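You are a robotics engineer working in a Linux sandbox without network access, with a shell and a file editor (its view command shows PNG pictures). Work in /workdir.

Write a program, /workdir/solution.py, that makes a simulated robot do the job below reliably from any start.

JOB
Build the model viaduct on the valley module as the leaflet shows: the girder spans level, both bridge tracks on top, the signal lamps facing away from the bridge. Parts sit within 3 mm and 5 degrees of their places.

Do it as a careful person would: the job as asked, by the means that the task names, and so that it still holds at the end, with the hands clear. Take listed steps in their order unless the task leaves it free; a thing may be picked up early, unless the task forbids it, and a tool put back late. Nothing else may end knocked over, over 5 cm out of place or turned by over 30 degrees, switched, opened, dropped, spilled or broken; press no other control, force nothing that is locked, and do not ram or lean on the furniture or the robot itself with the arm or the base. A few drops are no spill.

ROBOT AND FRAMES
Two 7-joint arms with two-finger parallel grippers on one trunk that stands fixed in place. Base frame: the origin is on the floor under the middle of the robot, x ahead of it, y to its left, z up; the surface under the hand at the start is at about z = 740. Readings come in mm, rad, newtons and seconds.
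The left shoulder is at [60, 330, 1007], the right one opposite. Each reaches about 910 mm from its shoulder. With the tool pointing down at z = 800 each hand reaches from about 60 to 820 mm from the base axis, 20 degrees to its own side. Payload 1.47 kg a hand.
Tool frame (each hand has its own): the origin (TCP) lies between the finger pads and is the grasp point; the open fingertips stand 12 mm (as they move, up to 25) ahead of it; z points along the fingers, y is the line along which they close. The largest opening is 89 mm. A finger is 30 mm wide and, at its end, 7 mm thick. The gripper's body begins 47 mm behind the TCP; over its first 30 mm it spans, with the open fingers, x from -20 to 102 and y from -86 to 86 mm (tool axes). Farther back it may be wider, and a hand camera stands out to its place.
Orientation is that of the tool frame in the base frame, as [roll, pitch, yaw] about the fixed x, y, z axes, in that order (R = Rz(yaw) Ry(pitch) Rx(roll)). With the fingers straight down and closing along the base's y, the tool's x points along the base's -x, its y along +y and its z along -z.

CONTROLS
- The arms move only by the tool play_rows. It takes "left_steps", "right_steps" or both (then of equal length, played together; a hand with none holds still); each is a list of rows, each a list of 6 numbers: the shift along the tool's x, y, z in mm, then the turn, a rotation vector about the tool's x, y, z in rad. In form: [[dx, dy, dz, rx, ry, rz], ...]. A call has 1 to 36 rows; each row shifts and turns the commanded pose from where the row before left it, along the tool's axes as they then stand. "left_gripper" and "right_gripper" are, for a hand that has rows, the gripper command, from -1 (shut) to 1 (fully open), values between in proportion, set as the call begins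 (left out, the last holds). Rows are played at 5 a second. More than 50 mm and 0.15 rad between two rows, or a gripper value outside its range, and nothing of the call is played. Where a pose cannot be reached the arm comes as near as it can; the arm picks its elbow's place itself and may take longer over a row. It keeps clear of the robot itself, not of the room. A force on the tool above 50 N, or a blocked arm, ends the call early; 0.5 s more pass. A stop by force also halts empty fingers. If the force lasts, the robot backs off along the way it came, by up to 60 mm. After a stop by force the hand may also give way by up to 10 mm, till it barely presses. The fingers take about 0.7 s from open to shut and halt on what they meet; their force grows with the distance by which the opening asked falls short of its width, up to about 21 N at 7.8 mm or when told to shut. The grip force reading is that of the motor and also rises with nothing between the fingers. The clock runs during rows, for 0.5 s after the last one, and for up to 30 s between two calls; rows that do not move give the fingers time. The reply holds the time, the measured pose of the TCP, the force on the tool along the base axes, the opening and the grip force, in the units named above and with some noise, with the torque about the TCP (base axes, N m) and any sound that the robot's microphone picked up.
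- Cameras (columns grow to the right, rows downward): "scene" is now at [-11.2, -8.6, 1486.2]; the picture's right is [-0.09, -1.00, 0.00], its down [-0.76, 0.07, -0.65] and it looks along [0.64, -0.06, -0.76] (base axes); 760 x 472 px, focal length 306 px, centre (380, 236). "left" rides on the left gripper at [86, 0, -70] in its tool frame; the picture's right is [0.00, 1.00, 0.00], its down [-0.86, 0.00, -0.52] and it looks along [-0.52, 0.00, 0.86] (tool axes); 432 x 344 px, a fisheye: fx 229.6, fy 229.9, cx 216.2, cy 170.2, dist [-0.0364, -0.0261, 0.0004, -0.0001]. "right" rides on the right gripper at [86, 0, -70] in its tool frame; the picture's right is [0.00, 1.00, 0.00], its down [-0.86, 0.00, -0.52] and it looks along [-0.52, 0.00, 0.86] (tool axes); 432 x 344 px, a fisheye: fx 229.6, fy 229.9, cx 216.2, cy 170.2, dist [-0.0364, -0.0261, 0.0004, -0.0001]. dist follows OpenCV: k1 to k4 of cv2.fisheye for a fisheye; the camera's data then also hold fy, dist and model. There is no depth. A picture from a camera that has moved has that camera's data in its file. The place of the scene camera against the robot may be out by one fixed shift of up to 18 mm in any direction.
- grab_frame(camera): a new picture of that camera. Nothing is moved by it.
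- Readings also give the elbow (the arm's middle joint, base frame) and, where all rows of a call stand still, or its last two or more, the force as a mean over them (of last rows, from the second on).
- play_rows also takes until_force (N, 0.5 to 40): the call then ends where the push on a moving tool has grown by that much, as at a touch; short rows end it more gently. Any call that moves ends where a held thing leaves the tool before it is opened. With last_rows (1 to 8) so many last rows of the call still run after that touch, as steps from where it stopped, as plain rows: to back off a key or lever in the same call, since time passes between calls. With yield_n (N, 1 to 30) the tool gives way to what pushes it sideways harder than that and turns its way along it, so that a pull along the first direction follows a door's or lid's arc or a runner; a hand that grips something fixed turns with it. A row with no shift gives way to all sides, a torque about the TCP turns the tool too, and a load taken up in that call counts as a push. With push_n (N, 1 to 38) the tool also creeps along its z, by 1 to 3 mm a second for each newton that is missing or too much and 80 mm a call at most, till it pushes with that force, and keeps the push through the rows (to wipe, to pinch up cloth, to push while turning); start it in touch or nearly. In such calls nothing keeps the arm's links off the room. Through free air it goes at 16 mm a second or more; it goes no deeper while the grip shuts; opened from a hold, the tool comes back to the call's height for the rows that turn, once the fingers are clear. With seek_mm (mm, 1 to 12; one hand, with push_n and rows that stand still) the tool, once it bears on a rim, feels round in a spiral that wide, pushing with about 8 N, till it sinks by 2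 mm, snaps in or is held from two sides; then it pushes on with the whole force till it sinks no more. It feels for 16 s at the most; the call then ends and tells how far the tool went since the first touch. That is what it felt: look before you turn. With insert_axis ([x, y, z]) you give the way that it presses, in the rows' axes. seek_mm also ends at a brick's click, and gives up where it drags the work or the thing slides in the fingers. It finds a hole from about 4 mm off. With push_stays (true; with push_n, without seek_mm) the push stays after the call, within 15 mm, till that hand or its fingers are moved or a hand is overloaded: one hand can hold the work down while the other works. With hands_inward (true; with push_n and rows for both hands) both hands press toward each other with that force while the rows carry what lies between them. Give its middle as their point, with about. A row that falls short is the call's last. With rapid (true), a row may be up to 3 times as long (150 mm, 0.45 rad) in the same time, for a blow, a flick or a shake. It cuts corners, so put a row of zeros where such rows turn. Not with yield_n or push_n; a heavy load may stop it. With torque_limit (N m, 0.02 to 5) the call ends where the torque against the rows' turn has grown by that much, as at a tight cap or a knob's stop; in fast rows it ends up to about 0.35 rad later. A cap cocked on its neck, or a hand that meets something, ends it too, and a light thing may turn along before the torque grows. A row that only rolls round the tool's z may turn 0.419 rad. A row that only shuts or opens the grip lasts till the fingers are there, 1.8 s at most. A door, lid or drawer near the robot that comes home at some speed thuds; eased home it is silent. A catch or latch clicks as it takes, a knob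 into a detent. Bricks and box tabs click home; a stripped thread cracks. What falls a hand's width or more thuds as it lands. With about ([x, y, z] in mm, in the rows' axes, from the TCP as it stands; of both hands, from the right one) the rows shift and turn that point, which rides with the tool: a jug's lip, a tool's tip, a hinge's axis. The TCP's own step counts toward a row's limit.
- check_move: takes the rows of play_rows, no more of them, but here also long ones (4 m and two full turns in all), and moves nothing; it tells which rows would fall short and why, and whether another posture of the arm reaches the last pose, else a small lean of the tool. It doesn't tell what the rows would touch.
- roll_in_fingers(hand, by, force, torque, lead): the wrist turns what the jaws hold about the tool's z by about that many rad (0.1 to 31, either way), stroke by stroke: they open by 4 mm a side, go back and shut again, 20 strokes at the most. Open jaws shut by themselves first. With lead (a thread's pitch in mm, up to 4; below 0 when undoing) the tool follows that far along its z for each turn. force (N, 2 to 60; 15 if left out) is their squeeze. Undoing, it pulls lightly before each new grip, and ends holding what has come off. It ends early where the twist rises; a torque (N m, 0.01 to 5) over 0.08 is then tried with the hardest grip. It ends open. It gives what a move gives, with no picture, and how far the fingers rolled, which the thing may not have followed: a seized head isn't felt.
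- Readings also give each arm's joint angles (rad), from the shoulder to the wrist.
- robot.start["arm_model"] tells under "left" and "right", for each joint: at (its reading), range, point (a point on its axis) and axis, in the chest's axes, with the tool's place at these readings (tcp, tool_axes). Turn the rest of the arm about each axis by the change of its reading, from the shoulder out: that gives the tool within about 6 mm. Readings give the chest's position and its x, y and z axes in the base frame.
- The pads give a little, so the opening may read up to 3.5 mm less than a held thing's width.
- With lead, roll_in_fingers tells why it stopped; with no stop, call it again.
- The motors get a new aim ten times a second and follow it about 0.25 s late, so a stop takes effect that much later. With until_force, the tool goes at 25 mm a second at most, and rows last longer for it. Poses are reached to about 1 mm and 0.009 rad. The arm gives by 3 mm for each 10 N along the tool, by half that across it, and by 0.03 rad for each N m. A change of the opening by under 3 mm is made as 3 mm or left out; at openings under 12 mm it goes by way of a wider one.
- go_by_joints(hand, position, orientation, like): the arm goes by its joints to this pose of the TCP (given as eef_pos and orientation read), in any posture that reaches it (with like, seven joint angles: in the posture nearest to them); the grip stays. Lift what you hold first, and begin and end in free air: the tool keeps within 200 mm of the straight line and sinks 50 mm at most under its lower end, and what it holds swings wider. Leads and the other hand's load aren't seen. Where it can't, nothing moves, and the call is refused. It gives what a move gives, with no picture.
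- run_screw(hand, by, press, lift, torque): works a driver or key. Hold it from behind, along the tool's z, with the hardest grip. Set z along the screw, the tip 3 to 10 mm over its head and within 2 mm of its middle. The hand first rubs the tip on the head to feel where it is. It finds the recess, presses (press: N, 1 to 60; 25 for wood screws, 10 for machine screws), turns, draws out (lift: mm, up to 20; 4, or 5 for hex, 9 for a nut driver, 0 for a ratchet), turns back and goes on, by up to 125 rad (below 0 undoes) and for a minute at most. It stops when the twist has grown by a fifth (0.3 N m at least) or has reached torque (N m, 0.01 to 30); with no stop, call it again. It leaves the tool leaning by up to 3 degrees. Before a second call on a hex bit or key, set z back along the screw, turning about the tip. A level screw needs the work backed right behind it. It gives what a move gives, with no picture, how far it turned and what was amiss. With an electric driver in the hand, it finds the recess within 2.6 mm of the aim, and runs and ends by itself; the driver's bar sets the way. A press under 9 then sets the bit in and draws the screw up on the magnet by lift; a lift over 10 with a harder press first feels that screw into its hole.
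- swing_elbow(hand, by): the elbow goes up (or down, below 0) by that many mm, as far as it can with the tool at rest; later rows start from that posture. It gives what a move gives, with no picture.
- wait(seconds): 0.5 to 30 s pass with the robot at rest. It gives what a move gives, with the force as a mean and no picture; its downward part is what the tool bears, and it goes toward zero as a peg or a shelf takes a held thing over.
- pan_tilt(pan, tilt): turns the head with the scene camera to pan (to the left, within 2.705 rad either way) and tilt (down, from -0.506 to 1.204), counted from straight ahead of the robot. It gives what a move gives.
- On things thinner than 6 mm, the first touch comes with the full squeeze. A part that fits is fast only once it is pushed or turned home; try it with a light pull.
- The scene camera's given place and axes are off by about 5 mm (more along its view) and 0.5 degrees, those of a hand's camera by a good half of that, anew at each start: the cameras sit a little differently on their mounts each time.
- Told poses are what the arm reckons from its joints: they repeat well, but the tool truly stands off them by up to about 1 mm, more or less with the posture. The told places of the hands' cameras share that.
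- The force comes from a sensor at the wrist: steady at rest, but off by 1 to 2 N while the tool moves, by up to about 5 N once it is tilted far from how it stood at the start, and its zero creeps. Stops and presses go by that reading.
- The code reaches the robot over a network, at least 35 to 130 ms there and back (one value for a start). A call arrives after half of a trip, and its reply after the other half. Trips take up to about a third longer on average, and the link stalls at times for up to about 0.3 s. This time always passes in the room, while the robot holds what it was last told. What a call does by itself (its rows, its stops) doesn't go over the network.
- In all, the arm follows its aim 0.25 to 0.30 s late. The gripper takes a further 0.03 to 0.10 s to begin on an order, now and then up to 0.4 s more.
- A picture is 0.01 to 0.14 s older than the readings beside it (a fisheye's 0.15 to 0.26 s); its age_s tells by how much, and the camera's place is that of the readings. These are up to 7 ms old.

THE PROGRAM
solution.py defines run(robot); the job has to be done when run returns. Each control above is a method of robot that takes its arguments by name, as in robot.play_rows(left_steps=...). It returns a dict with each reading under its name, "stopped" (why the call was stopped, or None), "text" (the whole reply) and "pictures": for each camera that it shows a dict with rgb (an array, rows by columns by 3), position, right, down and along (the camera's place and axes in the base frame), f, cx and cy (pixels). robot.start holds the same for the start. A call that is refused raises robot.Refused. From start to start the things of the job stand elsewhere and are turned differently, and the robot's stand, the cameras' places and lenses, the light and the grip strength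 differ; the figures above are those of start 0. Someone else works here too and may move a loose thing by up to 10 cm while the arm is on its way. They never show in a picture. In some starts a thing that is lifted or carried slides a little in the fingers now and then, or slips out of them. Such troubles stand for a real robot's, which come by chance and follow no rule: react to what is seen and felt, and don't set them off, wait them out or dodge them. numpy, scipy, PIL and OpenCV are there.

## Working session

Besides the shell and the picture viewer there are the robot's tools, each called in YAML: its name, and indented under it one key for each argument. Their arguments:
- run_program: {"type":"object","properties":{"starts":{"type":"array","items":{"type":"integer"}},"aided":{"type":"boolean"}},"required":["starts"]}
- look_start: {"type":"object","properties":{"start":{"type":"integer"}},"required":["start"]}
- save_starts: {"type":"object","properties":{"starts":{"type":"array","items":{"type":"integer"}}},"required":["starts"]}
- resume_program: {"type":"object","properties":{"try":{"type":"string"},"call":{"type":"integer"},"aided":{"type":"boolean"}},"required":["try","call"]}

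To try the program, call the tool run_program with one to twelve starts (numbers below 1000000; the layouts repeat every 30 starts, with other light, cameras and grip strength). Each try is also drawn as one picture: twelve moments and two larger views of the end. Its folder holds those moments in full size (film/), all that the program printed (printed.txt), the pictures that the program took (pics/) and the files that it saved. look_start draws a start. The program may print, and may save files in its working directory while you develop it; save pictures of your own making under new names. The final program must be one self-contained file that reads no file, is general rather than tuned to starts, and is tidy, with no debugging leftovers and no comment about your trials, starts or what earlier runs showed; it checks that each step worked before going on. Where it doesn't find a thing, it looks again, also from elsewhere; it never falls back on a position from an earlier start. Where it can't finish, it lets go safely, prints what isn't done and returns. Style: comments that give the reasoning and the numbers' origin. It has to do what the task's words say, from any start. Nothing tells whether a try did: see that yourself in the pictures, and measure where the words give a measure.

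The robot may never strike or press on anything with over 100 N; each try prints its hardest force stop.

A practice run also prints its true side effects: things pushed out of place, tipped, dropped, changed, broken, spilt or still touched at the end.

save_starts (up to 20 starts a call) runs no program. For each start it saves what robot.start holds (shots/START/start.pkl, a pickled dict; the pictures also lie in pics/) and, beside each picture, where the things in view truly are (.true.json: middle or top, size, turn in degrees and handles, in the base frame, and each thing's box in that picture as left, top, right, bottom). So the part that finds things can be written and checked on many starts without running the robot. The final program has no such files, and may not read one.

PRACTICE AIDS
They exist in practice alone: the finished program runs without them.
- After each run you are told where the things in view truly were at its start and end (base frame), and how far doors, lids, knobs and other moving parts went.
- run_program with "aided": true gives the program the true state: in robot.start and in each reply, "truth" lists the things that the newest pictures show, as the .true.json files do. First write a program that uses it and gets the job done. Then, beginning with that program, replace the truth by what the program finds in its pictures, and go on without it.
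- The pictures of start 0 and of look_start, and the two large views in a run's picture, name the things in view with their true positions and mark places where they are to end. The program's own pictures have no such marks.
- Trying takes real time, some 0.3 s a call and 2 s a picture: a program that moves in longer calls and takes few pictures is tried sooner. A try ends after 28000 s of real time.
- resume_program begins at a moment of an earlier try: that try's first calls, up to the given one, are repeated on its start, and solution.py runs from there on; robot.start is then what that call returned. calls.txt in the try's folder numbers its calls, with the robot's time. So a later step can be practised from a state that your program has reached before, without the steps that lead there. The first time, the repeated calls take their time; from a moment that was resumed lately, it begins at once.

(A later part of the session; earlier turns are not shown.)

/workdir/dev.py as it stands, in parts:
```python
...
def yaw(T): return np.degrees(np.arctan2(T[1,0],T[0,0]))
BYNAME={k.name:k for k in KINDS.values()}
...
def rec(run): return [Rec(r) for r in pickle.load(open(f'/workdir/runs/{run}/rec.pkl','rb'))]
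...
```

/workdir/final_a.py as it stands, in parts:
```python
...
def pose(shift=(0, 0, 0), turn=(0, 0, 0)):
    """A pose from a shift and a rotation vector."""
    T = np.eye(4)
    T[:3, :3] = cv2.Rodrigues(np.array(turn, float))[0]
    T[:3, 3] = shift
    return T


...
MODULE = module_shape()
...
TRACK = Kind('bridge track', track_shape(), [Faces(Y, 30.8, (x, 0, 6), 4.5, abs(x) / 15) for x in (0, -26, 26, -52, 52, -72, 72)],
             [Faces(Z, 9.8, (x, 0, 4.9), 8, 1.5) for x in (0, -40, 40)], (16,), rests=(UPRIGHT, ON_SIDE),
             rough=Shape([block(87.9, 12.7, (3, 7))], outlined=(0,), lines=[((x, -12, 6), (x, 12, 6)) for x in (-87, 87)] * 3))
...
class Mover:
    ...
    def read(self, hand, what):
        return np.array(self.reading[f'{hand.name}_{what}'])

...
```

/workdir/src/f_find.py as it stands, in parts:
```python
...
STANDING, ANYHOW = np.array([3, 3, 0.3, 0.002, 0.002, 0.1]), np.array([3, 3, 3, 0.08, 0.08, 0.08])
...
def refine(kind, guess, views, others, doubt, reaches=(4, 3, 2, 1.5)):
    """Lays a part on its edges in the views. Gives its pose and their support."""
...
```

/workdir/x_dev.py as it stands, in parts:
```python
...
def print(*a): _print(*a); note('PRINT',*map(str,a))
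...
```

```bash
cd /workdir && cat src/i_job.py
```

```text
# ---------------------------------------------------------------- the job

def track_entry(place, module):
    """The poses by which a track goes into its seat.

    Both tracks together have under 2 mm of play between the abutments. So the outer end goes down
    first, 3 mm short, and slides up to the abutment; then the inner end, 12 mm higher so far, follows.
    """
    out = np.sign(place[:3, 0] @ (place - module)[:3, 3])
    end = pose((out * TRACK.high[0], 0, 0))
    return [place @ end @ pose((out * on, 0, up)) @ turn_y(out * degrees) @ inv(end)
            for on, up, degrees in ((-3, 11, 4), (-3, 1, 4), (1, 1, 4), (1, 1, 0), (1, -1.5, 0))]


class Builder(Watcher):

    # ------------------------------------------------------------ taking a part

    def approach(self, move):
        """Brings the fingers down round a part, or to just over it."""
        hand, part, grip = move.hand, move.part, move.grip
        self.relief = relief_of(self.module, self.parts)
        # As they narrow, the fingertips swing 13 mm forward and in over whatever stands between them.
        if min(self.relief.room(gripper_cloud(opening), self.tool(hand))[0] for opening in (0, 30, 60)) < 8:
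            self.rise(hand, 30)
        self.fingers(hand, grip.opening)
        if self.opening(hand) > grip.opening + 4:
            self.fingers(hand, 89)
            self.stale = True
            raise Trouble(f'something is between the {hand.name} fingers')
        tips = height_of(gripper_cloud(grip.opening), part.where @ grip.onset)
        close = apply(part.where, part.kind.corners)[:, 2].max() - TABLE + 12 - tips
        # Someone may move the part while the arm is on its way, so it is looked at from high up and again from close by.
        high = max(40, CARRY - tips, close)
        self.travel(hand, shifted(part.where @ grip.onset, (0, 0, high)))
        view = self.look(hand)
        self.check_neighbours(view, part.where)
        self.stale = not self.confirm(part, view)
        if not self.stale and high > close + 13:
            self.stale = bool(self.lower(hand, shifted(part.where @ grip.onset, (0, 0, close)), step=8.0))
            self.stale |= not self.confirm(part, self.look(hand))
        if self.stale:
            raise Trouble(f'the {part.kind.name} has been moved')
        # Until the part is in the hand or has moved, this try counts as failed.
        self.stale = True
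        self.failures.append((part.where @ grip.onset, grip.opening))
        # A mere graze also stops the hand, so it goes on once more, slowly.
        for step in (4.0, 1.2):
            self.lower(hand, part.where @ grip.onset, step=step, until_force=6)
            # The fingertips go to within 2 mm of what is under them, so a touch at the very end does no harm.
            if (self.tool(hand) - part.where @ grip.onset)[2, 3] < (2.5 if grip.width else 6):
                return
            note('met', (self.tool(hand) - part.where @ grip.onset)[:3, 3], self.read(hand, 'wrist_force'), self.read(hand, 'moment') * 1000)
        raise Trouble(f'the fingers met something beside the {part.kind.name}')

    def drag(self, move):
        """Presses on a part with the fingertips and slides it along; they cling better than the table does."""
        hand, part = move.hand, move.part
        self.approach(move)
        self.lower(hand, shifted(self.commanded(hand), (0, 0, -8)), step=1.2, until_force=3)
        start, shift = self.tool(hand), (move.goal - part.where)[:3, 3]
        # It goes in stretches, and ends where the part meets something or is no longer under the fingertips.
        for stretch in [0 * shift] + [shift / 5] * 5:
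            stopped = self.slide(hand, shifted(self.tool(hand), stretch), step=4.0, push_n=6, insert_axis=(-start[2, :3]).tolist())
            if stopped or np.linalg.norm(self.read(hand, 'wrist_force')[:2]) > 10 or (start - self.tool(hand))[2, 3] > 12:
                break
            hand.aim = None
        note('dragged', (self.tool(hand) - start)[:3, 3], shift, self.read(hand, 'wrist_force'))
        part.where = shifted(part.where, (self.tool(hand) - start)[:3, 3] * (1, 1, 0) - 2 * unit(shift))
        self.draw_up(hand)
        self.examine(part, 0.56)
        if part not in self.parts or np.linalg.norm(part.middle - apply(move.goal, part.kind.middle)) > np.linalg.norm(shift) / 2:
            raise Trouble(f'the {part.kind.name} did not follow the fingers')
        self.failures.pop()
        self.stale = False

    def pick(self, move):
        hand, part, grip = move.hand, move.part, move.grip
        self.approach(move)
        dx, _, dz = (inv(part.where @ grip.onset) @ self.tool(hand))[:3, 3]
        self.fingers(hand, 0)
        note('shut', self.read(hand, 'width'), self.read(hand, 'gripper_force'), self.read(hand, 'wrist_force'))
        if not max(1.0, grip.width - 3.6) < self.read(hand, 'width') < min(grip.width + 5, grip.opening - 2):
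            self.fingers(hand, grip.opening)
            raise Trouble(f'the fingers did not close on the {part.kind.name}')
        self.parts.remove(part)
        self.failures.pop()
        self.relief, self.stale = relief_of(self.module, self.parts), False
        hand.part, hand.hold, hand.grip = part, inv(grip.tool @ pose((dx, 0, dz))), grip
        hand.width, hand.looks, hand.balks, part.step = self.read(hand, 'width'), None, [], None
        self.sight(hand)
        if stopped := self.rise(hand, max(40, CARRY - height_of(part.kind.cloud, part.where))):
            raise Trouble(f'lifting the {part.kind.name}: {stopped}')

    # ------------------------------------------------------------ setting a part down

    def sight(self, hand):
        """Looks at the held part. Gives the picture and the hold as it appears there."""
        view, kind = self.look(hand), hand.part.kind
        hold, support, slid = find_in_hand(kind, hand.hold, hand.looks, view, self.solids())
        note('hold', (inv(hand.hold) @ hold)[:3, 3], np.degrees(turn_of(inv(hand.hold) @ hold)), support, 'SLID' * slid)
        hand.hold, hand.looks = hold if slid else hand.hold, looks_of(kind, view.tool @ hold, view)
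        view.in_front.append((kind.shape, view.tool @ hold))
        return view, hold

    def line_up(self, hand, goal, seated, height):
        """Holds the part square at a height over its place. Gives that place, and the tool's pose that would set it there."""
        for _ in range(3):
            (view, hold), place = self.sight(hand), goal
            if seated:
                place = site_shift(view, goal, self.built()) @ goal
            else:
                self.check_neighbours(view, goal)
            tool, held = place @ inv(hold), self.tool(hand) @ hold
            room = self.relief.room(gripper_cloud(release_opening(hand.grip)), tool)[0]
            if (room < 0 or np.isnan(hand.inverse(tool)[0, 0])) and len(hand.balks) < 3:
                hand.balks.append(goal[:3, 3])
                raise Trouble(f'the {hand.part.kind.name} has slid too far in the fingers')
            off = inv(place) @ held
            # The arm ignores turns under 0.009 rad, so small ones are left: what counts is where the part's foot lands.
            askew = np.abs(turn_of(off))
            note('off', off[:3, 3], turn_of(off) * 1000)
            if np.linalg.norm((held - place)[:2, 3]) < 4 and askew.max() < 0.02 and askew[2] * hand.part.kind.high[0] < 0.5:
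                tool[:3, :3], tool[:3, 3] = self.commanded(hand)[:3, :3], self.tool(hand)[:3, 3] + place[:3, 3] - held[:3, 3]
                break
            # A wider swing out and back gets the arm to make even a small turn.
            over = shifted(place, (0, 0, height))
            self.slide(hand, shifted(over, (0, 0, 3)) @ turn_z(1.2) @ inv(hold), over @ inv(hold), step=6.0)
        return place, tool

    def seat(self, hand, goal):
        """Lowers the held part into its seat from pause to pause. Where it catches, it tries again a little to the side."""
        kind = hand.part.kind
        heights = (approach_height(kind, goal), *kind.pauses, -1.5)
        self.travel(hand, shifted(goal @ inv(hand.hold), (0, 0, heights[0])))
        for upper, lower in zip(heights, heights[1:]):
            # The hand's camera judges worst along the pads, so most tries go that way.
            for along, across in ((0, 0), (1, 0), (-1, 0), (0, 0.9), (0, -0.9), (2.2, 0), (-2.2, 0), (0, 0)):
                place, tool = self.line_up(hand, goal, True, upper)
                aside = across * tool[:3, 1] + along * np.cross(tool[:3, 1], Z)
                way = track_entry(place, self.module) if kind is TRACK and lower < 0 else [shifted(place, (0, 0, lower))]
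                stopped = self.lower(hand, *[shifted(p @ inv(place) @ tool, aside) for p in way], step=1.2 if upper < 32 else 4.0, until_force=8)
                above = self.tool(hand)[2, 3] - tool[2, 3]
                note('down', lower, (self.tool(hand) - tool)[:3, 3], bool(stopped), self.read(hand, 'wrist_force'), self.read(hand, 'moment') * 1000)
                # A part that has caught stands at least 4.7 mm high, the depth of a track's keel.
                if above < max(3.2, lower + 2.5):
                    break
                self.rise(hand, max(3, upper - above))
            else:
                self.stale = True
                raise Trouble(f'the {kind.name} does not go in')

    def stand(self, hand, goal):
        """Lowers the held part till it bears on the table."""
        self.travel(hand, shifted(goal @ inv(hand.hold), (0, 0, CARRY)))
        _, tool = self.line_up(hand, goal, False, CARRY)
        if not self.lower(hand, shifted(tool, (0, 0, 12)), step=4.0, until_force=5):
            self.lower(hand, shifted(tool, (0, 0, -2)), step=1.2, until_force=5)
        note('down', (self.tool(hand) - tool)[:3, 3])
        if self.tool(hand)[2, 3] > tool[2, 3] + 5 and len(hand.balks) < 3:
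            hand.balks.append(goal[:3, 3])
            self.stale = True
            raise Trouble(f'something lies where the {hand.part.kind.name} was to stand')

    def draw_up(self, hand):
        self.rise(hand, max(40, CARRY - height_of(self.cloud(hand), self.tool(hand))))

    def set_down(self, hand, goal, seated):
        """Brings the held part to its place, lets go and looks whether it stands there."""
        part = hand.part
        (self.seat if seated else self.stand)(hand, goal)
        hand.part, part.where = None, goal
        self.fingers(hand, release_opening(hand.grip))
        self.draw_up(hand)
        self.parts.append(part)
        self.examine(part, 0.56)
        if part not in self.parts:
            raise Trouble(f'the {part.kind.name} did not stay where it was put')
        if seated and part.step is None:
            raise Trouble(f'the {part.kind.name} does not sit right')

    # ------------------------------------------------------------ the leaflet's steps

    def ways(self, part, seat, without=()):
        """The best move that brings a part toward a seat, or with no seat out of the way. Makeshifts are tried last."""
        best = Move(np.inf)
        for bold in (False, True):
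            planner = Planner(self, part, without, bold)
            best = cheapest([best, planner.to_table(avoid=[part.middle]) if seat is None else planner.toward(seat)])
            if best.cost < 8:
                return best
        return cheapest([best, planner.drag()])

    def plan(self, step):
        """The next move toward a step: with a part that goes there, or with another that is in the way."""
        kind, seat = STEPS[step][0], self.seat_of(step)
        # A part that lies astray comes first; otherwise seats and parts both go from left to right.
        loose = sorted((part for part in self.parts if part.kind is kind and part.step is None),
                       key=lambda part: (stands(part.where), -part.where[1, 3]))
        for part in loose:
            others = [other for other in self.parts if other is not part]
            on_top = lying_over(kind, part.where, others) + lying_over(kind, seat, others)
            move = self.ways(max(on_top, key=lambda other: other.middle[2]), None) if on_top else self.ways(part, seat)
            if np.isfinite(move.cost):
                return move
        for part in loose:
            def distance(other):
                return min(other.kind.hull.distance(apply(inv(other.where), [part.middle, seat[:3, 3]])))

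            # The nearest neighbours are taken away, as few as will do.
            near = sorted((other for other in self.parts if other is not part and distance(other) < 130), key=distance)
            for without in [[other] for other in near] + [near[:count] for count in range(2, len(near) + 1)]:
                if np.isfinite(self.ways(part, seat, without).cost):
                    top = without[0]
                    while on_top := lying_over(top.kind, top.where, [other for other in self.parts if other.middle[2] > top.middle[2]]):
                        top = on_top[0]
                    if np.isfinite((move := self.ways(top, None)).cost):
                        return move
        self.stale = True
        raise Trouble(f'no {kind.name} lies within reach' if loose else f'no {kind.name} was found')

    def recover(self):
        """Leaves the hands empty and clear after a trouble: what is still held is set down on the table."""
        self.call('wait', seconds=1.0)
        for hand in self.hands:
            if height_of(self.cloud(hand), self.tool(hand)) < 160:
                self.draw_up(hand)
            if hand.part is not None:
                # With no better place, it goes back to where it came from.
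                goal = Planner(self, hand.part).to_table(avoid=hand.balks).goal
                self.set_down(hand, hand.part.where if goal is None else goal, False)

    def advance(self):
        """Makes one move toward the first open step."""
        self.traces = [trace for trace in self.traces if self.missing()[trace[0]]] + [(part.kind, part.middle) for part in self.parts]
        move = self.plan(self.open_steps()[0])
        note('MOVE', move.part.kind.name, move.hand.name, move.cost, move.grip.width, np.degrees(np.arccos(-(move.part.where @ move.grip.tool)[2, 2].clip(-1, 1))), move.seated, self.reading['clock'])
        if move.grip.width:
            self.pick(move)
            self.set_down(move.hand, move.goal, move.seated)
        else:
            self.drag(move)
        # A fallen part may have leant on the one that was taken away.
        for part in list(self.parts):
            if part.step is None and part is not move.part and not stands(part.where):
                self.examine(part, 0.56)

    def build(self):
        """Takes the steps in their order and surveys the finished viaduct once more. Gives up where a trouble keeps coming back."""
        troubles, troubled = collections.Counter(), False
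        for _ in range(80):
            try:
                if troubled:
                    self.recover()
                    troubled = False
                if self.stale or self.missing() != self.unfound:
                    self.survey()
                if not self.open_steps():
                    return
                self.advance()
                self.stale |= not self.open_steps()
            except Trouble as trouble:
                print(trouble)
                troubled, key = True, (str(trouble), len(self.open_steps()))
                troubles[key] += 1
                if troubles[key] > 5:
                    return

    def withdraw(self):
        """Sets down what is still held and parks both arms."""
        for _ in range(5):
            try:
                if any(hand.part for hand in self.hands):
                    self.recover()
                for hand in self.hands:
                    self.travel(hand, hand.parking)
                return
            except Trouble as trouble:
                print(trouble)


def run(robot):
    builder = Builder(robot)
    builder.build()
    builder.withdraw()
    for step in builder.open_steps():
        print(f'Not done: step {step + 1} ({STEPS[step][0].name}).')
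```

```bash
cd /workdir && cat src/c_view.py && cat dev.py t47.py && sed -n 1,212p src/b_shapes.py
```

```text
# ---------------------------------------------------------------- pictures and edge fitting

class View:
    """One picture with its camera's lens and place."""

    def __init__(self, picture):
        self.rgb = picture['rgb']
        self.focal = np.array([picture['f'], picture.get('fy', picture['f'])])
        self.centre = np.array([picture['cx'], picture['cy']])
        self.dist = picture.get('dist') if picture.get('model') == 'fisheye' else None
        self.told = pose_along(picture['position'], [picture['right'], picture['down'], picture['along']])
        self.place = self.told
        self.in_front = []      # the robot's own solids with their poses
        smooth = cv2.GaussianBlur(self.rgb.astype(np.float32), (0, 0), 0.6)
        slopes = [cv2.Scharr(smooth, -1, dx, 1 - dx) / 32 for dx in (1, 0)]
        # Most of a picture is plain, so the lower slopes in its middle tell its grain.
        self.grain = max(0.5, np.percentile(np.linalg.norm(slopes[0][40:-60, 90:-90], axis=2), 30))
        # They are kept in whole hundredths of the grain, as a search holds dozens of views.
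        self.slopes = [np.rint(100 * slope / self.grain).astype(np.int16) for slope in slopes]

    def detail(self):
        """The fine light and dark pattern, with strong edges counting little more than faint ones."""
        grey = self.rgb.mean(2, np.float32)
        return np.tanh((cv2.GaussianBlur(grey, (0, 0), 1.0) - cv2.GaussianBlur(grey, (0, 0), 2.5)) / (2 * self.grain))

    def pixels(self, points):
        """Where points given in the camera's axes lie in the picture."""
        side, depth = points[..., :2], points[..., 2:]
        if self.dist is None:
            return self.centre + self.focal * side / np.maximum(depth, 1.0)
        radius = np.hypot(side[..., :1], side[..., 1:]) + 1e-9
        angle = np.arctan2(radius, depth)
        bent = np.minimum(angle, 1.2) ** 2
        k = self.dist
        return self.centre + self.focal * side * (angle / radius * (1 + bent * (k[0] + bent * (k[1] + bent * (k[2] + bent * k[3])))))

    def project(self, points):
        return self.pixels(apply(inv(self.place), points))

    def covers(self, pixels, margin=4):
        """Whether pixels lie in the picture; a fisheye's goes black 222 px from its centre."""
        inside = ((pixels > margin) & (pixels < np.array(self.rgb.shape[1::-1]) - 1 - margin)).all(-1)
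        if self.dist is not None:
            inside &= np.linalg.norm(pixels - self.centre, axis=-1) < 212 - margin
        return inside

    def sees(self, points, others=()):
        """Whether points lie in the picture with none of the robot or the other solids before them."""
        seen = self.covers(self.project(points))
        for (solid, where), grow in [(s, 1.5) for s in self.in_front] + [(s, -0.25) for s in others]:
            if seen.any():
                back = inv(where)
                seen[seen] = ~solid.hides(apply(back, self.place[:3, 3]), apply(back, points[seen]), grow)
        return seen


def sample(image, pixels):
    """Reads an image between its pixels."""
    flat = np.asarray(pixels, np.float32).reshape(-1, 2)
    grid = np.resize(flat, (-(-len(flat) // 512), 512, 2))     # remap takes rows of under 32767
    values = cv2.remap(image, grid, None, cv2.INTER_LINEAR, borderMode=cv2.BORDER_REPLICATE)
    return values.reshape(-1, *image.shape[2:])[:len(flat)].reshape(*np.shape(pixels)[:-1], *image.shape[2:])


class Sighting:
    """The edges of one shape in one picture. `relative` turns fit parameters into its pose in the camera's axes."""

    def __init__(self, view, shape, where, relative, others=(), keep=None):
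        self.view, self.relative = view, relative
        seen = shape.facing(apply(inv(where), view.place[:3, 3]))
        if keep is not None:
            seen &= keep
        seen[seen] = view.sees(apply(where, shape.points[seen]), others)
        self.points, self.pieces = shape.points[seen], shape.pieces[seen]

    def pixels(self, x, points=None):
        return self.view.pixels(apply(self.relative(x), self.points if points is None else points))

    def contrast(self, x, steps):
        """The change of colour across each piece at steps along its normal, in units of the grain."""
        at = self.pixels(x)
        along = self.pixels(x, self.points + self.pieces / 2) - self.pixels(x, self.points - self.pieces / 2)
        normal = unit(along[:, ::-1] * (1, -1) + 1e-9)
        grid = (at[:, None, None] + normal[:, None, None] * steps[:, None, None]
                + along[:, None, None] * np.array([-1 / 3, 0, 1 / 3])[:, None])
        across = sum(sample(self.view.slopes[i], grid).mean(2, np.float32) * normal[:, i, None, None] for i in (0, 1))
        return at, normal, np.linalg.norm(across, axis=-1) / 100

    def match(self, x, reach):
        """For each piece the likeliest edge within reach: its normal, its line's offset and a weight."""
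        steps = np.arange(-reach - 0.5, reach + 0.75, 0.5)
        at, normal, strength = self.contrast(x, steps)
        before, middle, after = strength[:, :-2], strength[:, 1:-1], strength[:, 2:]
        peaks = np.sqrt(middle) * ((middle >= before) & (middle > after))
        best = np.argmax(peaks * np.exp(-(steps[1:-1] / reach) ** 2), axis=1)
        pick = np.arange(len(at)), best
        offset = steps[1:-1][best] + 0.25 * (before - after)[pick] / np.minimum((before - 2 * middle + after)[pick], -1e-6)
        power = peaks[pick] ** 8
        # Grain alone gives peaks of about 1.5, so the weight is a half at 3.
        return normal, (at * normal).sum(1) + np.clip(offset, -reach, reach), power / (power + 3.0 ** 4)

    def support(self, x):
        """For each piece how well an edge in the picture bears it out, from 0 to 1."""
        if not len(self.points):
            return np.zeros(0)
        normal, line, weight = self.match(x, 1.5)
        return weight * np.exp(-((self.pixels(x) * normal).sum(1) - line) ** 2 / 1.5)


def fit(sightings, doubt, reaches, start=None):
    """Finds the parameters that lay the shapes' edges on the pictures' edges.

    Each parameter is expected within its `doubt` of zero. Edges are sought within each of the
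    `reaches` (px) in turn. Returns the parameters and the mean support.
    """
    doubt = np.array(doubt, float)
    x = np.zeros(len(doubt)) if start is None else np.array(start, float)
    sightings = [s for s in sightings if len(s.points)]
    if not sightings:
        return x, 0.5
    for reach in reaches:
        matches = [s.match(x, reach) for s in sightings]
        weight = np.concatenate([m[2] for m in matches])

        def misses(at):
            return np.concatenate([(s.pixels(at) * m[0]).sum(1) - m[1] for s, m in zip(sightings, matches)])

        miss = misses(x)
        slope = np.transpose([(misses(x + d) - miss) / 1e-3 for d in np.diag(doubt * 1e-3)])
        step = np.zeros(len(x))
        for _ in range(4):
            # Neighbouring pieces err alike, so each counts as good to 0.7 px though it reads finer.
            w = weight / (1 + ((miss + slope @ step) / (0.4 * reach)) ** 2) ** 2 / 0.7 ** 2
            normal = slope.T @ (slope * w[:, None]) + np.eye(len(x))
            step = -np.linalg.solve(normal, slope.T @ (w * miss) + x / doubt)
        x = x + step * doubt
    # A few pieces fit anywhere by chance, so ten that tell nothing are counted in.
    return x, np.concatenate([s.support(x) for s in sightings] + [np.full(10, 0.5)]).mean()
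import glob,pickle,vz,time
for _f in sorted(glob.glob('/workdir/src/[a-y]_*.py')): exec(compile(open(_f).read(),_f,'exec'))
np.set_printoptions(precision=1,suppress=True,linewidth=160)
def wire(im,v,solid,T,s,col=(0,255,0)):
    for b in solid.blocks:
        for i,j,_,_ in EDGES:
            P=apply(T,b[i]+np.outer(np.linspace(0,1,12),b[j]-b[i])); C=apply(inv(v.place),P)
            if C[:,2].min()<5: continue
            cv2.polylines(im,[((v.project(P)+.5)*s*16).astype(np.int32)],False,col,1,cv2.LINE_AA,4)
def canvas(v,s=2): return cv2.resize(v.rgb.astype(np.uint8),None,fx=s,fy=s,interpolation=cv2.INTER_CUBIC)
def dots(im,g,x,s):
    if len(g.points):
        for p,q in zip(g.pixels(x),g.support(x)): cv2.circle(im,tuple(((p+.5)*s*16).astype(int)),18,(int(255*(1-q)),int(255*q),0),-1,cv2.LINE_AA,4)
KINDS={'short stone pier':SHORT,'medium stone pier':MEDIUM,'tall stone pier':TALL,'stone abutment':ABUTMENT,'girder span':SPAN,'bridge track':TRACK,'track signal':SIGNAL}
class H_:
    def __init__(s,n): s.name=n; s.correction=np.zeros(6)
def load_views(run):
    L=pickle.load(open(run+'/log.pkl','rb')); H={n:H_(n) for n in('left','right')}; V=[]; T={}
    for tag,cam,o,r in L:
        for t in o.get('truth',[]):
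            if t['name'] in KINDS: T[tuple(t['centre'])]=(KINDS[t['name']],on_table(*t['centre'][:2],t['yaw']))
        v=View(o['pictures'][cam]); v.tag=tag
        if cam=='scene': S=v; continue
        v.hand=H[cam]; v.in_front=[(gripper(round(r[cam+'_width'])),v.told@inv(MOUNT))]; V.append(v)
    return S,V,H,list(T.values())
def yaw(T): return np.degrees(np.arctan2(T[1,0],T[0,0]))
BYNAME={k.name:k for k in KINDS.values()}
class Rec(dict):
    def __missing__(r,key):
        assert key=='view'
        v=View(r['pic']); v.tool=r['tool']; v.place=nudged(v.told,r['corr']); v.in_front=[(gripper(r['opening']),v.told@inv(MOUNT))]; v.hand=_HH[r['hand']]
        if KEEP: r['view']=v
        return v
_HH={n:H_(n) for n in('left','right')}; KEEP=False
def rec(run): return [Rec(r) for r in pickle.load(open(f'/workdir/runs/{run}/rec.pkl','rb'))]
def show(R,idx,name='a',s=1.5,n=3,over=True,crop=None):
    ims=[]
    for i in idx:
        r=R[i]; v=r['view']; im=canvas(v,s)
        if over and r['held']: wire(im,v,BYNAME[r['held']].hull,v.tool@r['hold'],s,(255,255,0))
        im=np.ascontiguousarray(im[::-1,::-1])
        if crop: im=np.ascontiguousarray(im[int(crop[1]*s):int(crop[3]*s),int(crop[0]*s):int(crop[2]*s)])
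        cv2.putText(im,str(i),(5,20),0,.7,(0,255,255),2); ims.append(im)
    vz.save(name,vz.tile(ims,n))
def note(*a): pass
def truths(R,idx):
    T={}
    for i in idx:
        for t in R[i]['truth'] or []:
            if t['name'] in KINDS: T[tuple(t['centre'])]=t
    return list(T.values())
exec(open('/workdir/dev.py').read())
R=rec('046_start100'); ims=[]
for i,pi in ((126,None),(128,None),(130,-1),(131,-1),(148,-1),(149,-1)):
    r=R[i]; v=r['view']; im=canvas(v,1.5)
    if r['held']: w=v.tool@r['hold']
    elif pi: w=r['parts'][-1][1]
    else: w=max((w for n,w,b in r['parts'] if n=='bridge track'),key=lambda w:w[1,3]); print(w[:3,3],yaw(w))
    wire(im,v,TRACK.hull,w,1.5,(0,255,0)); im=np.ascontiguousarray(im[::-1,::-1]); cv2.putText(im,str(i),(5,20),0,.7,(0,255,255),2); ims.append(im)
vz.save('a',vz.tile(ims,3))


# ---------------------------------------------------------------- the kit, the bench and the gripper
# All sizes were measured in hand camera pictures. A part's frame lies in the middle of its
# underside with z up; its x runs along the bridge once it is built in.

TABLE = 740.0


def mirrored(blocks):
    """The blocks and their images across y = 0."""
    return [*blocks, *(b[[2, 3, 0, 1, 6, 7, 4, 5]] * (1, -1, 1) for b in blocks)]


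def pin(x, z):
    return block((x - 1.8, x + 1.8), 1.8, (z, z + 5.5))


def pier_shape(height):
    """A foot, a tapered shaft and a cap with two pins, one for each span."""
    cap = height - 6
    return Shape([block(10, 19, (0, 10)), block(10, 19, (10, cap - 4), 8, 16), block(12, 19, (cap - 4, cap)),
                  pin(-6.4, cap), pin(6.4, cap)], sharp=(0, 1, 2), outlined=(3, 4))


def abutment_shape():
    """A foot and a body with one pin; its back wall, at +x, has light and dark courses and carries a stub of track."""
    courses = [((x, -19, z), (x, 19, z)) for x in (0.7, 12) for z in (41.2, 47, 52.3)]
    return Shape([block(10, 19, (0, 10)), block(12, 19, (10, 36)), block((0.7, 12), 19, (36, 55.7)), pin(-6.3, 36),
                  *mirrored([block((0.7, 12), (8.1, 9.4), (58.4, 61))]), block((1.5, 11), 15.4, (55.7, 58.4))],
                 sharp=(0, 1, 2), outlined=(3, 4, 5), lines=courses, spacing=3.0)


def span_shape():
    """A trough between two girders, with a hole at each end of its floor."""
    around = np.linspace(0, 2 * np.pi, 7)
    rims = [np.c_[x + 2.6 * np.cos(around), 2.6 * np.sin(around), np.full(7, 3.0)] for x in (-37.4, 37.4)]
    return Shape([block(43.3, 10.9, (0, 3)), *mirrored([block(43.3, (10.9, 14), (0, 20))])], sharp=(0, 1, 2),
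                 lines=[pair for rim in rims for pair in zip(rim, rim[1:])], spacing=3.0)


def track_shape():
    """A keel that drops between the girders, 27 sleepers and two rails."""
    sleepers = [block((x - 1.5, x + 1.5), 15.4, (4.7, 7.3)) for x in 6.52 * np.arange(-13, 14)]
    blocks = [block(87.9, 9.9, (0, 4.7)), *sleepers, *mirrored([block(87.9, (8.1, 9.4), (7.3, 9.8))])]
    return Shape(blocks, outlined=range(len(blocks)), spacing=5.0)


def signal_shape():
    """A base, a mast and a flat head whose two lamps face +x."""
    lamps = [block((4, 6.4), 3, (z - 3, z + 3)) for z in (58, 70)]
    return Shape([block(8, 6, (0, 17)), block(1.3, 1.3, (17, 81)), block((2.3, 4), 6.9, (50, 78)), *lamps],
                 sharp=(0,), outlined=(1, 2, 3, 4), spacing=3.0)


# The module's frame: x away from the robot, y along the bridge to the left, z up from the table.
GROUND = ((228, 128), (191, 128), (191, 72), (160.5, 72), (103.5, 46), (73, 46), (15.5, 14), (-14, 14),
          (-20, 8.5), (-52, 8.5), (-73, 30), (-103.5, 30), (-160.5, 72), (-191, 72), (-191, 128), (-228, 128))
STONE_SOCKETS = ((0, 176, 72), (0, 88, 46), (0, 0, 14), (0, -88, 30), (0, -176, 72))
SIGNAL_SOCKETS = ((-33, 209, 128), (33, -209, 128))


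def module_shape():
    blocks, lines = [], ring(50, 228, 0)
    for (y0, z0), (y1, z1) in zip(GROUND, GROUND[1:]):
        lines += [((x, y0, z0), (x, y1, z1)) for x in (-50, 50)]
        if y0 != y1:
            blocks.append(block(50, (y1, y0), (0, z0)))
            blocks[-1][[1, 5], 2] = z1
    lines += [((-50, y, 128), (50, y, 128)) for y in (-228, -191, 191, 228)]
    lines += [((x, y, 0), (x, y, 128)) for x in (-50, 50) for y in (-228, 228)]
    # Each socket is a rim: its outer and inner half sizes, its height and that of its inner edge.
    for sockets, outer, inner, top, lip in ((STONE_SOCKETS, (23.6, 14.6), (19.5, 10.4), 9, 7.8),
                                            (SIGNAL_SOCKETS, (9.5, 11.5), (6.4, 8.4), 8, 7.3)):
        walls = [*mirrored([block(outer[0], (inner[1], outer[1]), (0, lip))]),
                 block((inner[0], outer[0]), outer[1], (0, lip)), block((-outer[0], -inner[0]), outer[1], (0, lip))]
        for at in sockets:
            blocks += [wall + at for wall in walls]
            lines += [(a + at, b + at) for a, b in ring(*outer, 0) + ring(*outer, top) + ring(*inner, lip)]
    return Shape(blocks, lines=lines)


MODULE = module_shape()

# What stands round the module on the bench, in the module's frame: the wall, the leaflet on its
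# leaning stand, and the other kits to the left and the right with their own leaflets.
TALL_THINGS = [block((203, 400), 900, (0, 900)), block((62, 210), 213, (0, 293), top_x=(156, 210)),
               block((-215, 210), (600, 900), (0, 100)), block((80, 210), (525, 900), (0, 320)),
               block((-105, 210), (-900, -440), (0, 100)), block((55, 210), (-900, -445), (0, 320))]
# Over these areas small things of those kits lie about, with bare table between them.
BENCH = [*TALL_THINGS, block((-145, -80), (396, 900), (0, 30)), block((-215, 45), (425, 900), (0, 30)),
         block((-215, 210), (-900, -440), (0, 25))]
TABLE_TOP = np.array([(-215, 203), (-464, 536)])

X, Y, Z = np.eye(3)

# A pair of faces to grip a part by: the closing line, the width there, the point where the pads
# should bear, how far the fingertips go below that, and how much less good it is than the best pair.
# The hand may come in askew, swivelled about the plumb line or tipped about the part's x by so many
# degrees; the pads then turn the part as they shut.
Faces = collections.namedtuple('Faces', 'across width bearing depth cost swivel tip', defaults=(0, 0, 0))


def askew(faces):
    """Close by a wall the hand fits only when it is turned a little."""
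    return [faces._replace(cost=faces.cost + abs(degrees) / 5, swivel=degrees) for degrees in (0, -12, 12, -24, 24)]


UPRIGHT = [np.eye(4)]
ON_END, ON_SIDE, OVERTURNED = [turn_y(90), turn_y(-90)], [turn_x(90), turn_x(-90)], [turn_x(180)]


class Kind:
    """A kind of part.

    `spares` are further faces, for getting it out of an awkward place. `pauses` are the heights over
    its seat at which it is lined up anew: about 5 mm above where it enters between its neighbours and
    above where it enters the seat itself. `turns` are the turns about z that leave it the same.
    `rests` are the ways it can lie on the table, by the number of moves that it takes to right it.
    `rough` is its shape as seen from afar.
    """

    def __init__(self, name, shape, faces, spares, pauses, turns=(0, 180), rests=(UPRIGHT, ON_END + ON_SIDE), rough=None):
        self.name, self.shape, self.faces, self.pauses, self.turns, self.rests = name, shape, faces, pauses, turns, rests
        self.spares = [turned for pair in faces + spares if not pair.swivel and not pair.tip for turned in askew(pair)]
        self.rough = rough or shape
        self.corners = shape.blocks.reshape(-1, 3)
        self.low, self.high = self.corners.min(0), self.corners.max(0)
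        self.middle = (self.low + self.high) / 2
        self.overturns = any(rest[2, 2] < -0.9 for rest in sum(rests, []))
        # From afar it looks much the same after half a turn about any of its axes; a slim one also after a quarter.
        slim = (self.high - self.low)[:2].max() < 20
        self.lookalikes = [pose(self.middle) @ turn_z(round_z) @ turn_x(round_x) @ pose(-self.middle)
                           for round_z in range(0, 360 // len(turns), 90 if slim else 180) for round_x in (0, 180)]
        self.hull = Solid([block(*zip(self.low, self.high))])
        self.cloud, self.skin = self.hull.cloud(5.0), shape.skin(1.2)[:2]


def pier_kind(name, height):
    # Only the cap has parallel sides; with the tips 17 mm under its middle, it lies well within the pads.
    cap = (0, 0, height - 8)
    shaft = [Faces(way, np.interp(z - 12, (10, height - 10), widths), (0, 0, z), 8, 1.5)
             for z in (12, height / 2) for way, widths in ((X, (20, 16)), (Y, (38, 32)))]
    return Kind(name, pier_shape(height), [Faces(Y, 38, cap, 17), Faces(X, 24, cap, 17, 0.3), *askew(Faces(X, 24, cap, 10, 1.5))], shaft, (15,))


SHORT, MEDIUM, TALL = pier_kind('short pier', 68), pier_kind('medium pier', 84), pier_kind('tall pier', 100)
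# The bank stands 3 mm behind an abutment, so the 30 mm wide pads sit toward its front. A high grip
# on its back wall gets it out from between other things.
ABUTMENT = Kind('abutment', abutment_shape(),
                [Faces(Y, 38, (-4, 0, 30), 14), Faces(Y, 38, (-8, 0, 30), 14, 0.3), Faces(X, 24, (0, 0, 26), 12, 0.6),
                 *askew(Faces(Y, 38, (6, 0, 46), 10, 1.5)), Faces(X, 11.3, (6.4, 0, 50), 7, 1.5)],
                [Faces(Y, 38, (0, 0, 10), 8, 1.5), Faces(Z, 61, (5, 0, 30.5), 8, 2)], (15,), (0,),
                rough=Shape(abutment_shape().blocks[:3], sharp=(0, 1, 2), spacing=3.0))
# Close by the module there is room only to pinch a span's outer girder, leaning away from the module.
# On its side it is gripped from floor to girders and stood on end, and from there it is laid down upright.
SPAN = Kind('girder span', span_shape(),
            [*[Faces(Y, 28, (x, 0, 12), 9.5, abs(x) / 30) for x in (0, -10, 10, -25, 25)],
             *[Faces(Z, 20, (x, 0, 10), 11, abs(x) / 30) for x in (0, -20, 20)],
             *[Faces(Y, 3.1, (x, 12.45 * side, 13), 8 - tip / 8, 1.2 + tip / 20 + abs(x) / 30, tip=-tip * side)
               for x in (0, -20, 20) for side in (1, -1) for tip in (0, 10, 20)]],
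            [Faces(way, width, (x, 0, 11), 8, 1.5) for x in (-38, 38) for way, width in ((Y, 28), (Z, 20))], (30, 12), rests=(UPRIGHT, ON_END, ON_SIDE + OVERTURNED))
TRACK = Kind('bridge track', track_shape(), [Faces(Y, 30.8, (x, 0, 6), 4.5, abs(x) / 15) for x in (0, -26, 26, -52, 52, -72, 72)],
             [Faces(Z, 9.8, (x, 0, 4.9), 8, 1.5) for x in (0, -40, 40)], (16,), rests=(UPRIGHT, ON_SIDE),
             rough=Shape([block(87.9, 12.7, (3, 7))], outlined=(0,), lines=[((x, -12, 6), (x, 12, 6)) for x in (-87, 87)] * 3))
SIGNAL = Kind('signal', signal_shape(),
              [Faces(Y, 14, (3, 0, 64), 16), Faces(X, 7.7, (2.5, 0, 66), 11, 1.5), *[Faces(way, 2.6, (0, 0, 35), 6, 2) for way in (X, Y)]],
              [Faces(X, 16, (0, 0, 9), 5, 1.5), Faces(Y, 12, (0, 0, 9), 5, 1.5)], (14,), (0,))

# The leaflet's steps in their order: what goes where in the module's frame, and how it is turned.
STEPS = [(ABUTMENT, STONE_SOCKETS[0], 90), (ABUTMENT, STONE_SOCKETS[4], -90),
         (SHORT, STONE_SOCKETS[1], 90), (TALL, STONE_SOCKETS[2], 90), (MEDIUM, STONE_SOCKETS[3], 90),
         *[(SPAN, (0, y, 108), 90) for y in (132, 44, -44, -132)],
         (TRACK, (0, 88.2, 123.3), 90), (TRACK, (0, -88.2, 123.3), 90),
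         (SIGNAL, SIGNAL_SOCKETS[0], 90), (SIGNAL, SIGNAL_SOCKETS[1], -90)]

# The tool pointing straight down with its camera on the robot's side, and that camera on the tool.
DOWN = turn_y(180)
MOUNT = pose((86, 0, -70)) @ turn_y(-31.1) @ turn_z(90)


def fingertip(opening):
    """How far the fingertips stand ahead of the TCP: they swing on links 55 mm long."""
    return np.sqrt(55 ** 2 - (opening / 2 - 9) ** 2) - 30


@functools.lru_cache(None)
def gripper(opening):
    """The hand as a solid in the tool's frame."""
    y, tip = opening / 2, fingertip(opening)
    knuckle, knuckle_z = np.interp(opening, (0, 30, 60, 89), (54, 66, 77, 86)), np.interp(opening, (30, 89), (-47, -68))
    finger = [block(15, (y, y + 7), (tip - 42, tip)),
              block(9, (y, y + 12.5), (tip - 36, tip - 13)),
              block(12, (y + 2, y + 35), (tip - 60, tip - 33), top_y=(y + 2, y + 20)),
              block(16, (5, knuckle), (knuckle_z - 1, tip - 58), top_y=(y, y + 36)),
              block(16, (5, knuckle), (-95, knuckle_z))]
    return Solid([*mirrored(finger),
                  block(38, 45, (-155, -47), 21, 53),                           # the palm
                  block((-55, -20), 19, (-120, -80)),                           # its plug
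                  block(52, 52, (-290, -155))])                                 # the wrist


CAMERA_BOX = Solid([block((73, 113), 14, (-103, -64)), block((30, 100), 14, (-128, -95))])


@functools.lru_cache(None)
def gripper_cloud(opening, up_to=-np.inf):
    """Points over the hand from its tips up to a tool's z: close on the fingers, sparse farther up."""
    hand = gripper(opening)
    near, far = hand.cloud(3.0), hand.cloud(9.0)
    points = np.concatenate([near[near[:, 2] > -25], far[far[:, 2] <= -25], CAMERA_BOX.cloud(7.0)])
    return points[points[:, 2] > up_to]
```

```bash
cd /workdir && cat > t48.py <<'EOF'
exec(open('/workdir/dev.py').read())
R=rec('046_start100')
def solids_of(r,skip=None):
    return [(MODULE,r['module'])]+[(BYNAME[n].shape,w) for n,w,b in r['parts'] if w is not skip]
for i in (58,59,60,61,62,63,64,120,124,125,126,127):
    r=R[i]
    print(i,r['hand'],r['held'],[(np.round(w[:3,3],1),round(yaw(w),1)) for n,w,b in r['parts'] if n=='bridge track'])
for idx in ([59,60],[59,60,61,62],[125],[126]):
    r=R[idx[0]]
    w=max((w for n,w,b in r['parts'] if n=='bridge track'),key=lambda w:w[1,3])
    V=[R[i]['view'] for i in idx]; oth=solids_of(r,w)
    print(idx,w[:3,3],yaw(w))
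    for dy in (-17.5,-13,-9,-4,0,4,9,13,17.5):
        out=[]
        for k in range(-8,9):
            t=time.time()
            where,s=refine(TRACK,w@pose((k*6.52,dy,0)),V,oth,STANDING)
            out.append(s)
        print(dy,np.round(np.array(out)*100).astype(int),round(time.time()-t,3))
EOF
OMP_NUM_THREADS=1 python3 t48.py; grep -n "track" runs/046_start100/notes.txt | head -40
```

```text
58 right None []
59 right None [(array([ 476.6, -177.2,  740.2]), np.float64(92.0)), (array([484. ,  27. , 740.6]), np.float64(-99.0))]
60 right None [(array([ 476.6, -177.2,  740.2]), np.float64(92.0)), (array([484. ,  27. , 740.6]), np.float64(-99.0))]
61 right None [(array([ 476.6, -177.2,  740.2]), np.float64(92.0)), (array([497.1,  24.8, 742.3]), np.float64(-99.4))]
62 right None [(array([ 476.6, -177.2,  740.2]), np.float64(92.0)), (array([497.1,  24.8, 742.3]), np.float64(-99.4))]
63 right None [(array([ 476.6, -177.2,  740.2]), np.float64(92.0)), (array([496.6,  24.9, 740. ]), np.float64(-98.9))]
64 right None [(array([ 476.6, -177.2,  740.2]), np.float64(92.0)), (array([496.6,  24.9, 740. ]), np.float64(-98.9))]
120 right girder span [(array([ 476.6, -177.2,  740.2]), np.float64(92.0)), (array([496.6,  24.9, 740. ]), np.float64(-98.9))]
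124 right None [(array([ 476.6, -177.2,  740.2]), np.float64(92.0)), (array([496.6,  24.9, 740. ]), np.float64(-98.9))]
125 right None [(array([ 476.6, -177.2,  740.2]), np.float64(92.0)), (array([496.6,  24.9, 740. ]), np.float64(-98.9))]
126 right None [(array([ 476.6, -177.2,  740.2]), np.float64(92.0)), (array([496.6,  24.5, 740.1]), np.float64(-99.0))]
127 right bridge track [(array([ 476.6, -177.2,  740.2]), np.float64(92.0))]
[59, 60] [484.   27.  740.6] -99.02458820941912
-17.5 [23 23 23 23 23 23 23 22 22 21 20 20 20 19 20 20 20] 0.042
-13 [29 29 29 29 30 29 28 28 26 25 25 24 24 23 23 23 23] 0.041
-9 [30 30 30 29 30 26 24 24 23 24 24 23 23 23 23 22 22] 0.045
-4 [35 35 35 35 35 35 34 32 32 31 29 29 29 28 27 27 27] 0.046
0 [35 34 34 34 34 34 33 32 31 30 28 28 27 27 27 26 26] 0.04
4 [46 46 46 47 47 46 44 42 40 38 37 36 35 35 34 34 33] 0.041
9 [49 51 52 52 52 51 50 47 46 44 42 42 42 41 40 40 40] 0.042
13 [73 74 76 78 77 75 72 70 67 64 61 60 59 57 56 56 55] 0.042
17.5 [52 52 53 54 54 53 50 49 46 45 43 43 42 41 41 39 40] 0.041
[59, 60, 61, 62] [484.   27.  740.6] -99.02458820941912
-17.5 [21 21 21 21 21 21 21 20 20 20 19 19 19 19 19 19 19] 0.081
-13 [28 28 28 27 27 27 26 26 25 24 24 24 24 24 23 24 23] 0.08
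-9 [26 26 27 26 27 26 24 23 23 22 21 21 22 21 21 22 21] 0.086
-4 [36 35 35 36 37 35 33 34 32 30 30 30 29 28 30 29 28] 0.081
0 [35 35 36 36 36 36 35 34 32 31 30 30 30 30 29 29 29] 0.081
4 [44 44 46 46 47 45 43 42 40 38 37 37 36 35 36 36 36] 0.08
9 [49 51 52 52 53 51 49 48 46 44 42 42 42 41 42 41 41] 0.08
13 [69 71 72 74 74 72 69 67 64 61 59 58 57 55 55 54 53] 0.083
17.5 [47 48 50 51 51 50 48 47 45 43 42 41 41 40 39 39 39] 0.082
[125] [496.6  24.9 740. ] -98.92548320448509
-17.5 [36 36 36 37 37 37 36 34 32 32 31 30 28 30 30 29 28] 0.023
-13 [33 33 31 33 33 34 32 33 32 31 30 30 29 29 28 29 28] 0.022
-9 [46 46 45 47 46 46 44 43 42 40 39 43 42 43 44 43 42] 0.023
-4 [54 54 53 54 54 54 51 50 49 47 45 44 44 44 44 44 43] 0.022
0 [77 77 77 79 78 76 73 71 68 65 63 61 59 58 57 56 55] 0.023
4 [52 52 51 53 52 53 50 49 48 46 45 44 43 41 42 42 41] 0.023
9 [47 47 46 48 48 48 46 45 43 41 41 39 39 38 39 39 38] 0.023
13 [33 33 34 34 33 34 33 30 30 29 28 27 28 28 27 28 29] 0.024
17.5 [36 36 36 36 37 35 34 33 31 30 29 28 28 28 28 28 28] 0.023
[126] [496.6  24.5 740.1] -99.02876420182868
-17.5 [36 37 37 37 36 35 35 34 32 32 31 30 31 31 32 31 32] 0.021
-13 [29 30 30 29 28 28 27 26 25 24 24 24 26 24 25 25 26] 0.022
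-9 [43 44 44 45 42 42 42 40 39 37 38 37 37 36 33 35 34] 0.023
-4 [47 46 46 44 44 42 41 39 38 37 36 43 43 42 43 43 42] 0.033
0 [80 80 80 80 78 75 73 71 68 67 65 63 63 61 59 58 57] 0.024
4 [53 54 55 54 53 51 49 48 47 45 46 45 45 44 43 43 41] 0.022
9 [45 45 46 45 44 43 42 40 39 39 38 38 38 37 36 37 35] 0.024
13 [31 32 32 31 31 31 29 28 27 26 26 26 27 27 28 29 28] 0.025
17.5 [38 39 39 39 39 38 37 36 35 33 32 33 33 32 32 31 31] 0.023
11:  found bridge track 0.70 [476.8 -177.1 739.9] [0.0 0.0 1.0]
16:  found bridge track 0.58 [484.1 27.2 740.8] [0.0 -0.0 1.0] | #21 | #22
24:MOVE abutment left 1.36 38 0.00 True 185.50 | #29 | near signal 0.63 | near girder span 0.82 | near bridge track 0.76 | near abutment 0.76
45:  found bridge track 0.70 [476.6 -177.2 740.2] [0.0 -0.0 1.0]
49:  found bridge track 0.58 [484.0 27.0 740.6] [0.0 -0.0 1.0] | #59 | #60
82:MOVE girder span right 2.49 3.10 9.95 True 631.20 | #93 | near girder span 0.79 | near signal 0.77 | near girder span 0.77 | near bridge track 0.78
90:MOVE girder span right 1.09 28 19.95 True 677.90 | #101 | near girder span 0.75 | near girder span 0.86 | near bridge track 0.66
98:MOVE girder span right 0.32 28 0.02 True 725.50 | #109 | near girder span 0.86 | near bridge track 0.78 | near bridge track 0.65
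114:MOVE bridge track right 1.19 30.80 0.00 True 821.50 | #125 | near bridge track 0.68
115:  confirm bridge track [0.4 0.1] 0.68 | #126
116:  confirm bridge track [0.1 0.1] 0.68
121:PRINT the bridge track does not sit right
122:MOVE bridge track right 1.42 30.80 3.72 True 868.90 | #132 | near bridge track 0.74
123:  confirm bridge track [0.2 0.0] 0.74 | #133
124:  confirm bridge track [0.2 0.0] 0.75
131:PRINT the bridge track does not sit right
132:MOVE bridge track right 1.41 30.80 0.35 True 935.20 | #143 | near bridge track 0.75
133:  confirm bridge track [0.4 0.1] 0.75 | #144
134:  confirm bridge track [0.3 0.1] 0.75
139:MOVE bridge track right 1.14 30.80 0.08 True 977.40 | #150 | near bridge track 0.82
140:  confirm bridge track [0.5 0.1] 0.83 | #151
141:  confirm bridge track [0.2 0.0] 0.89
152:PRINT the bridge track does not go in | #165 | hold [0.4 -0.1 0.5] [-0.0 -1.7 0.0] 0.85 SLID | off [0.5 -0.0 115.8] [1.1 -31.1 -4.5] | #166 | hold [-0.3 0.0 0.1] [-0.1 -0.0 -0.0] 0.85  | off [-0.0 -0.0 115.2] [0.7 -0.4 -1.2]
158:  found bridge track 0.71 [477.7 -176.1 740.4] [-0.0 0.0 1.0]
159:  built bridge track [0.8 0.5] 0.60 True
162:MOVE bridge track right 1.14 30.80 0.01 True 1190.10 | #189 | near bridge track 0.83
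163:  confirm bridge track [0.2 0.1] 0.84 | #190
164:  confirm bridge track [0.3 0.0] 0.90
175:PRINT the bridge track does not go in | #208 | hold [0.0 0.0 0.3] [-0.1 -3.5 -0.0] 0.85 SLID | near signal 0.86 | off [-0.1 -0.4 115.8] [-4.2 -59.2 -2.4] | #209 | hold [0.2 -0.1 0.1] [0.0 -0.1 -0.0] 0.87  | near signal 0.86 | off [-0.3 -0.5 115.7] [-3.9 -2.9 1.5]
177:PRINT something lies where the bridge track was to stand | #210 | hold [0.2 -0.2 0.4] [-0.1 0.0 -0.0] 0.88  | near signal 0.87 | off [0.1 -0.1 115.3] [-5.2 -1.8 1.1]
179:PRINT something lies where the bridge track was to stand | #211 | hold [-0.1 -0.0 0.2] [-0.0 0.0 -0.0] 0.88  | near signal 0.86 | off [-0.4 -0.3 116.0] [-4.3 -1.9 0.9]
181:PRINT something lies where the bridge track was to stand | #212 | hold [-0.1 0.0 0.2] [-0.0 -0.1 -0.1] 0.87  | near signal 0.87 | off [0.2 -0.4 115.7] [-4.3 -2.2 0.6]
187:  found bridge track 0.71 [475.8 -175.8 739.9] [0.0 0.0 1.0]
188:  built bridge track [0.9 3.0] 0.56 True
191:MOVE bridge track right 1.14 30.80 0.29 True 1476.70 | #235 | near bridge track 0.81
192:  confirm bridge track [0.5 0.2] 0.82 | #236
193:  confirm bridge track [0.3 0.0] 0.89
204:PRINT the bridge track does not go in | #255 | hold [0.4 0.1 0.6] [-0.0 -3.2 -0.0] 0.86 SLID | near signal 0.83 | off [1.0 -0.0 115.7] [-2.4 -60.3 -2.6] | #256 | hold [-0.1 0.0 0.2] [0.1 -0.1 -0.0] 0.87  | near signal 0.83 | off [0.5 0.2 115.0] [0.3 2.6 -1.1]
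206:PRINT something lies where the bridge track was to stand | #257 | hold [-0.3 0.1 0.3] [0.1 -0.1 -0.0] 0.88  | near signal 0.83 | off [0.5 -0.2 115.1] [-0.1 2.4 -1.4]
208:PRINT something lies where the bridge track was to stand | #258 | hold [-0.2 0.1 0.4] [0.1 -0.1 0.0] 0.87  | near signal 0.83 | off [0.2 0.3 115.3] [1.9 -4.7 -1.5]
```

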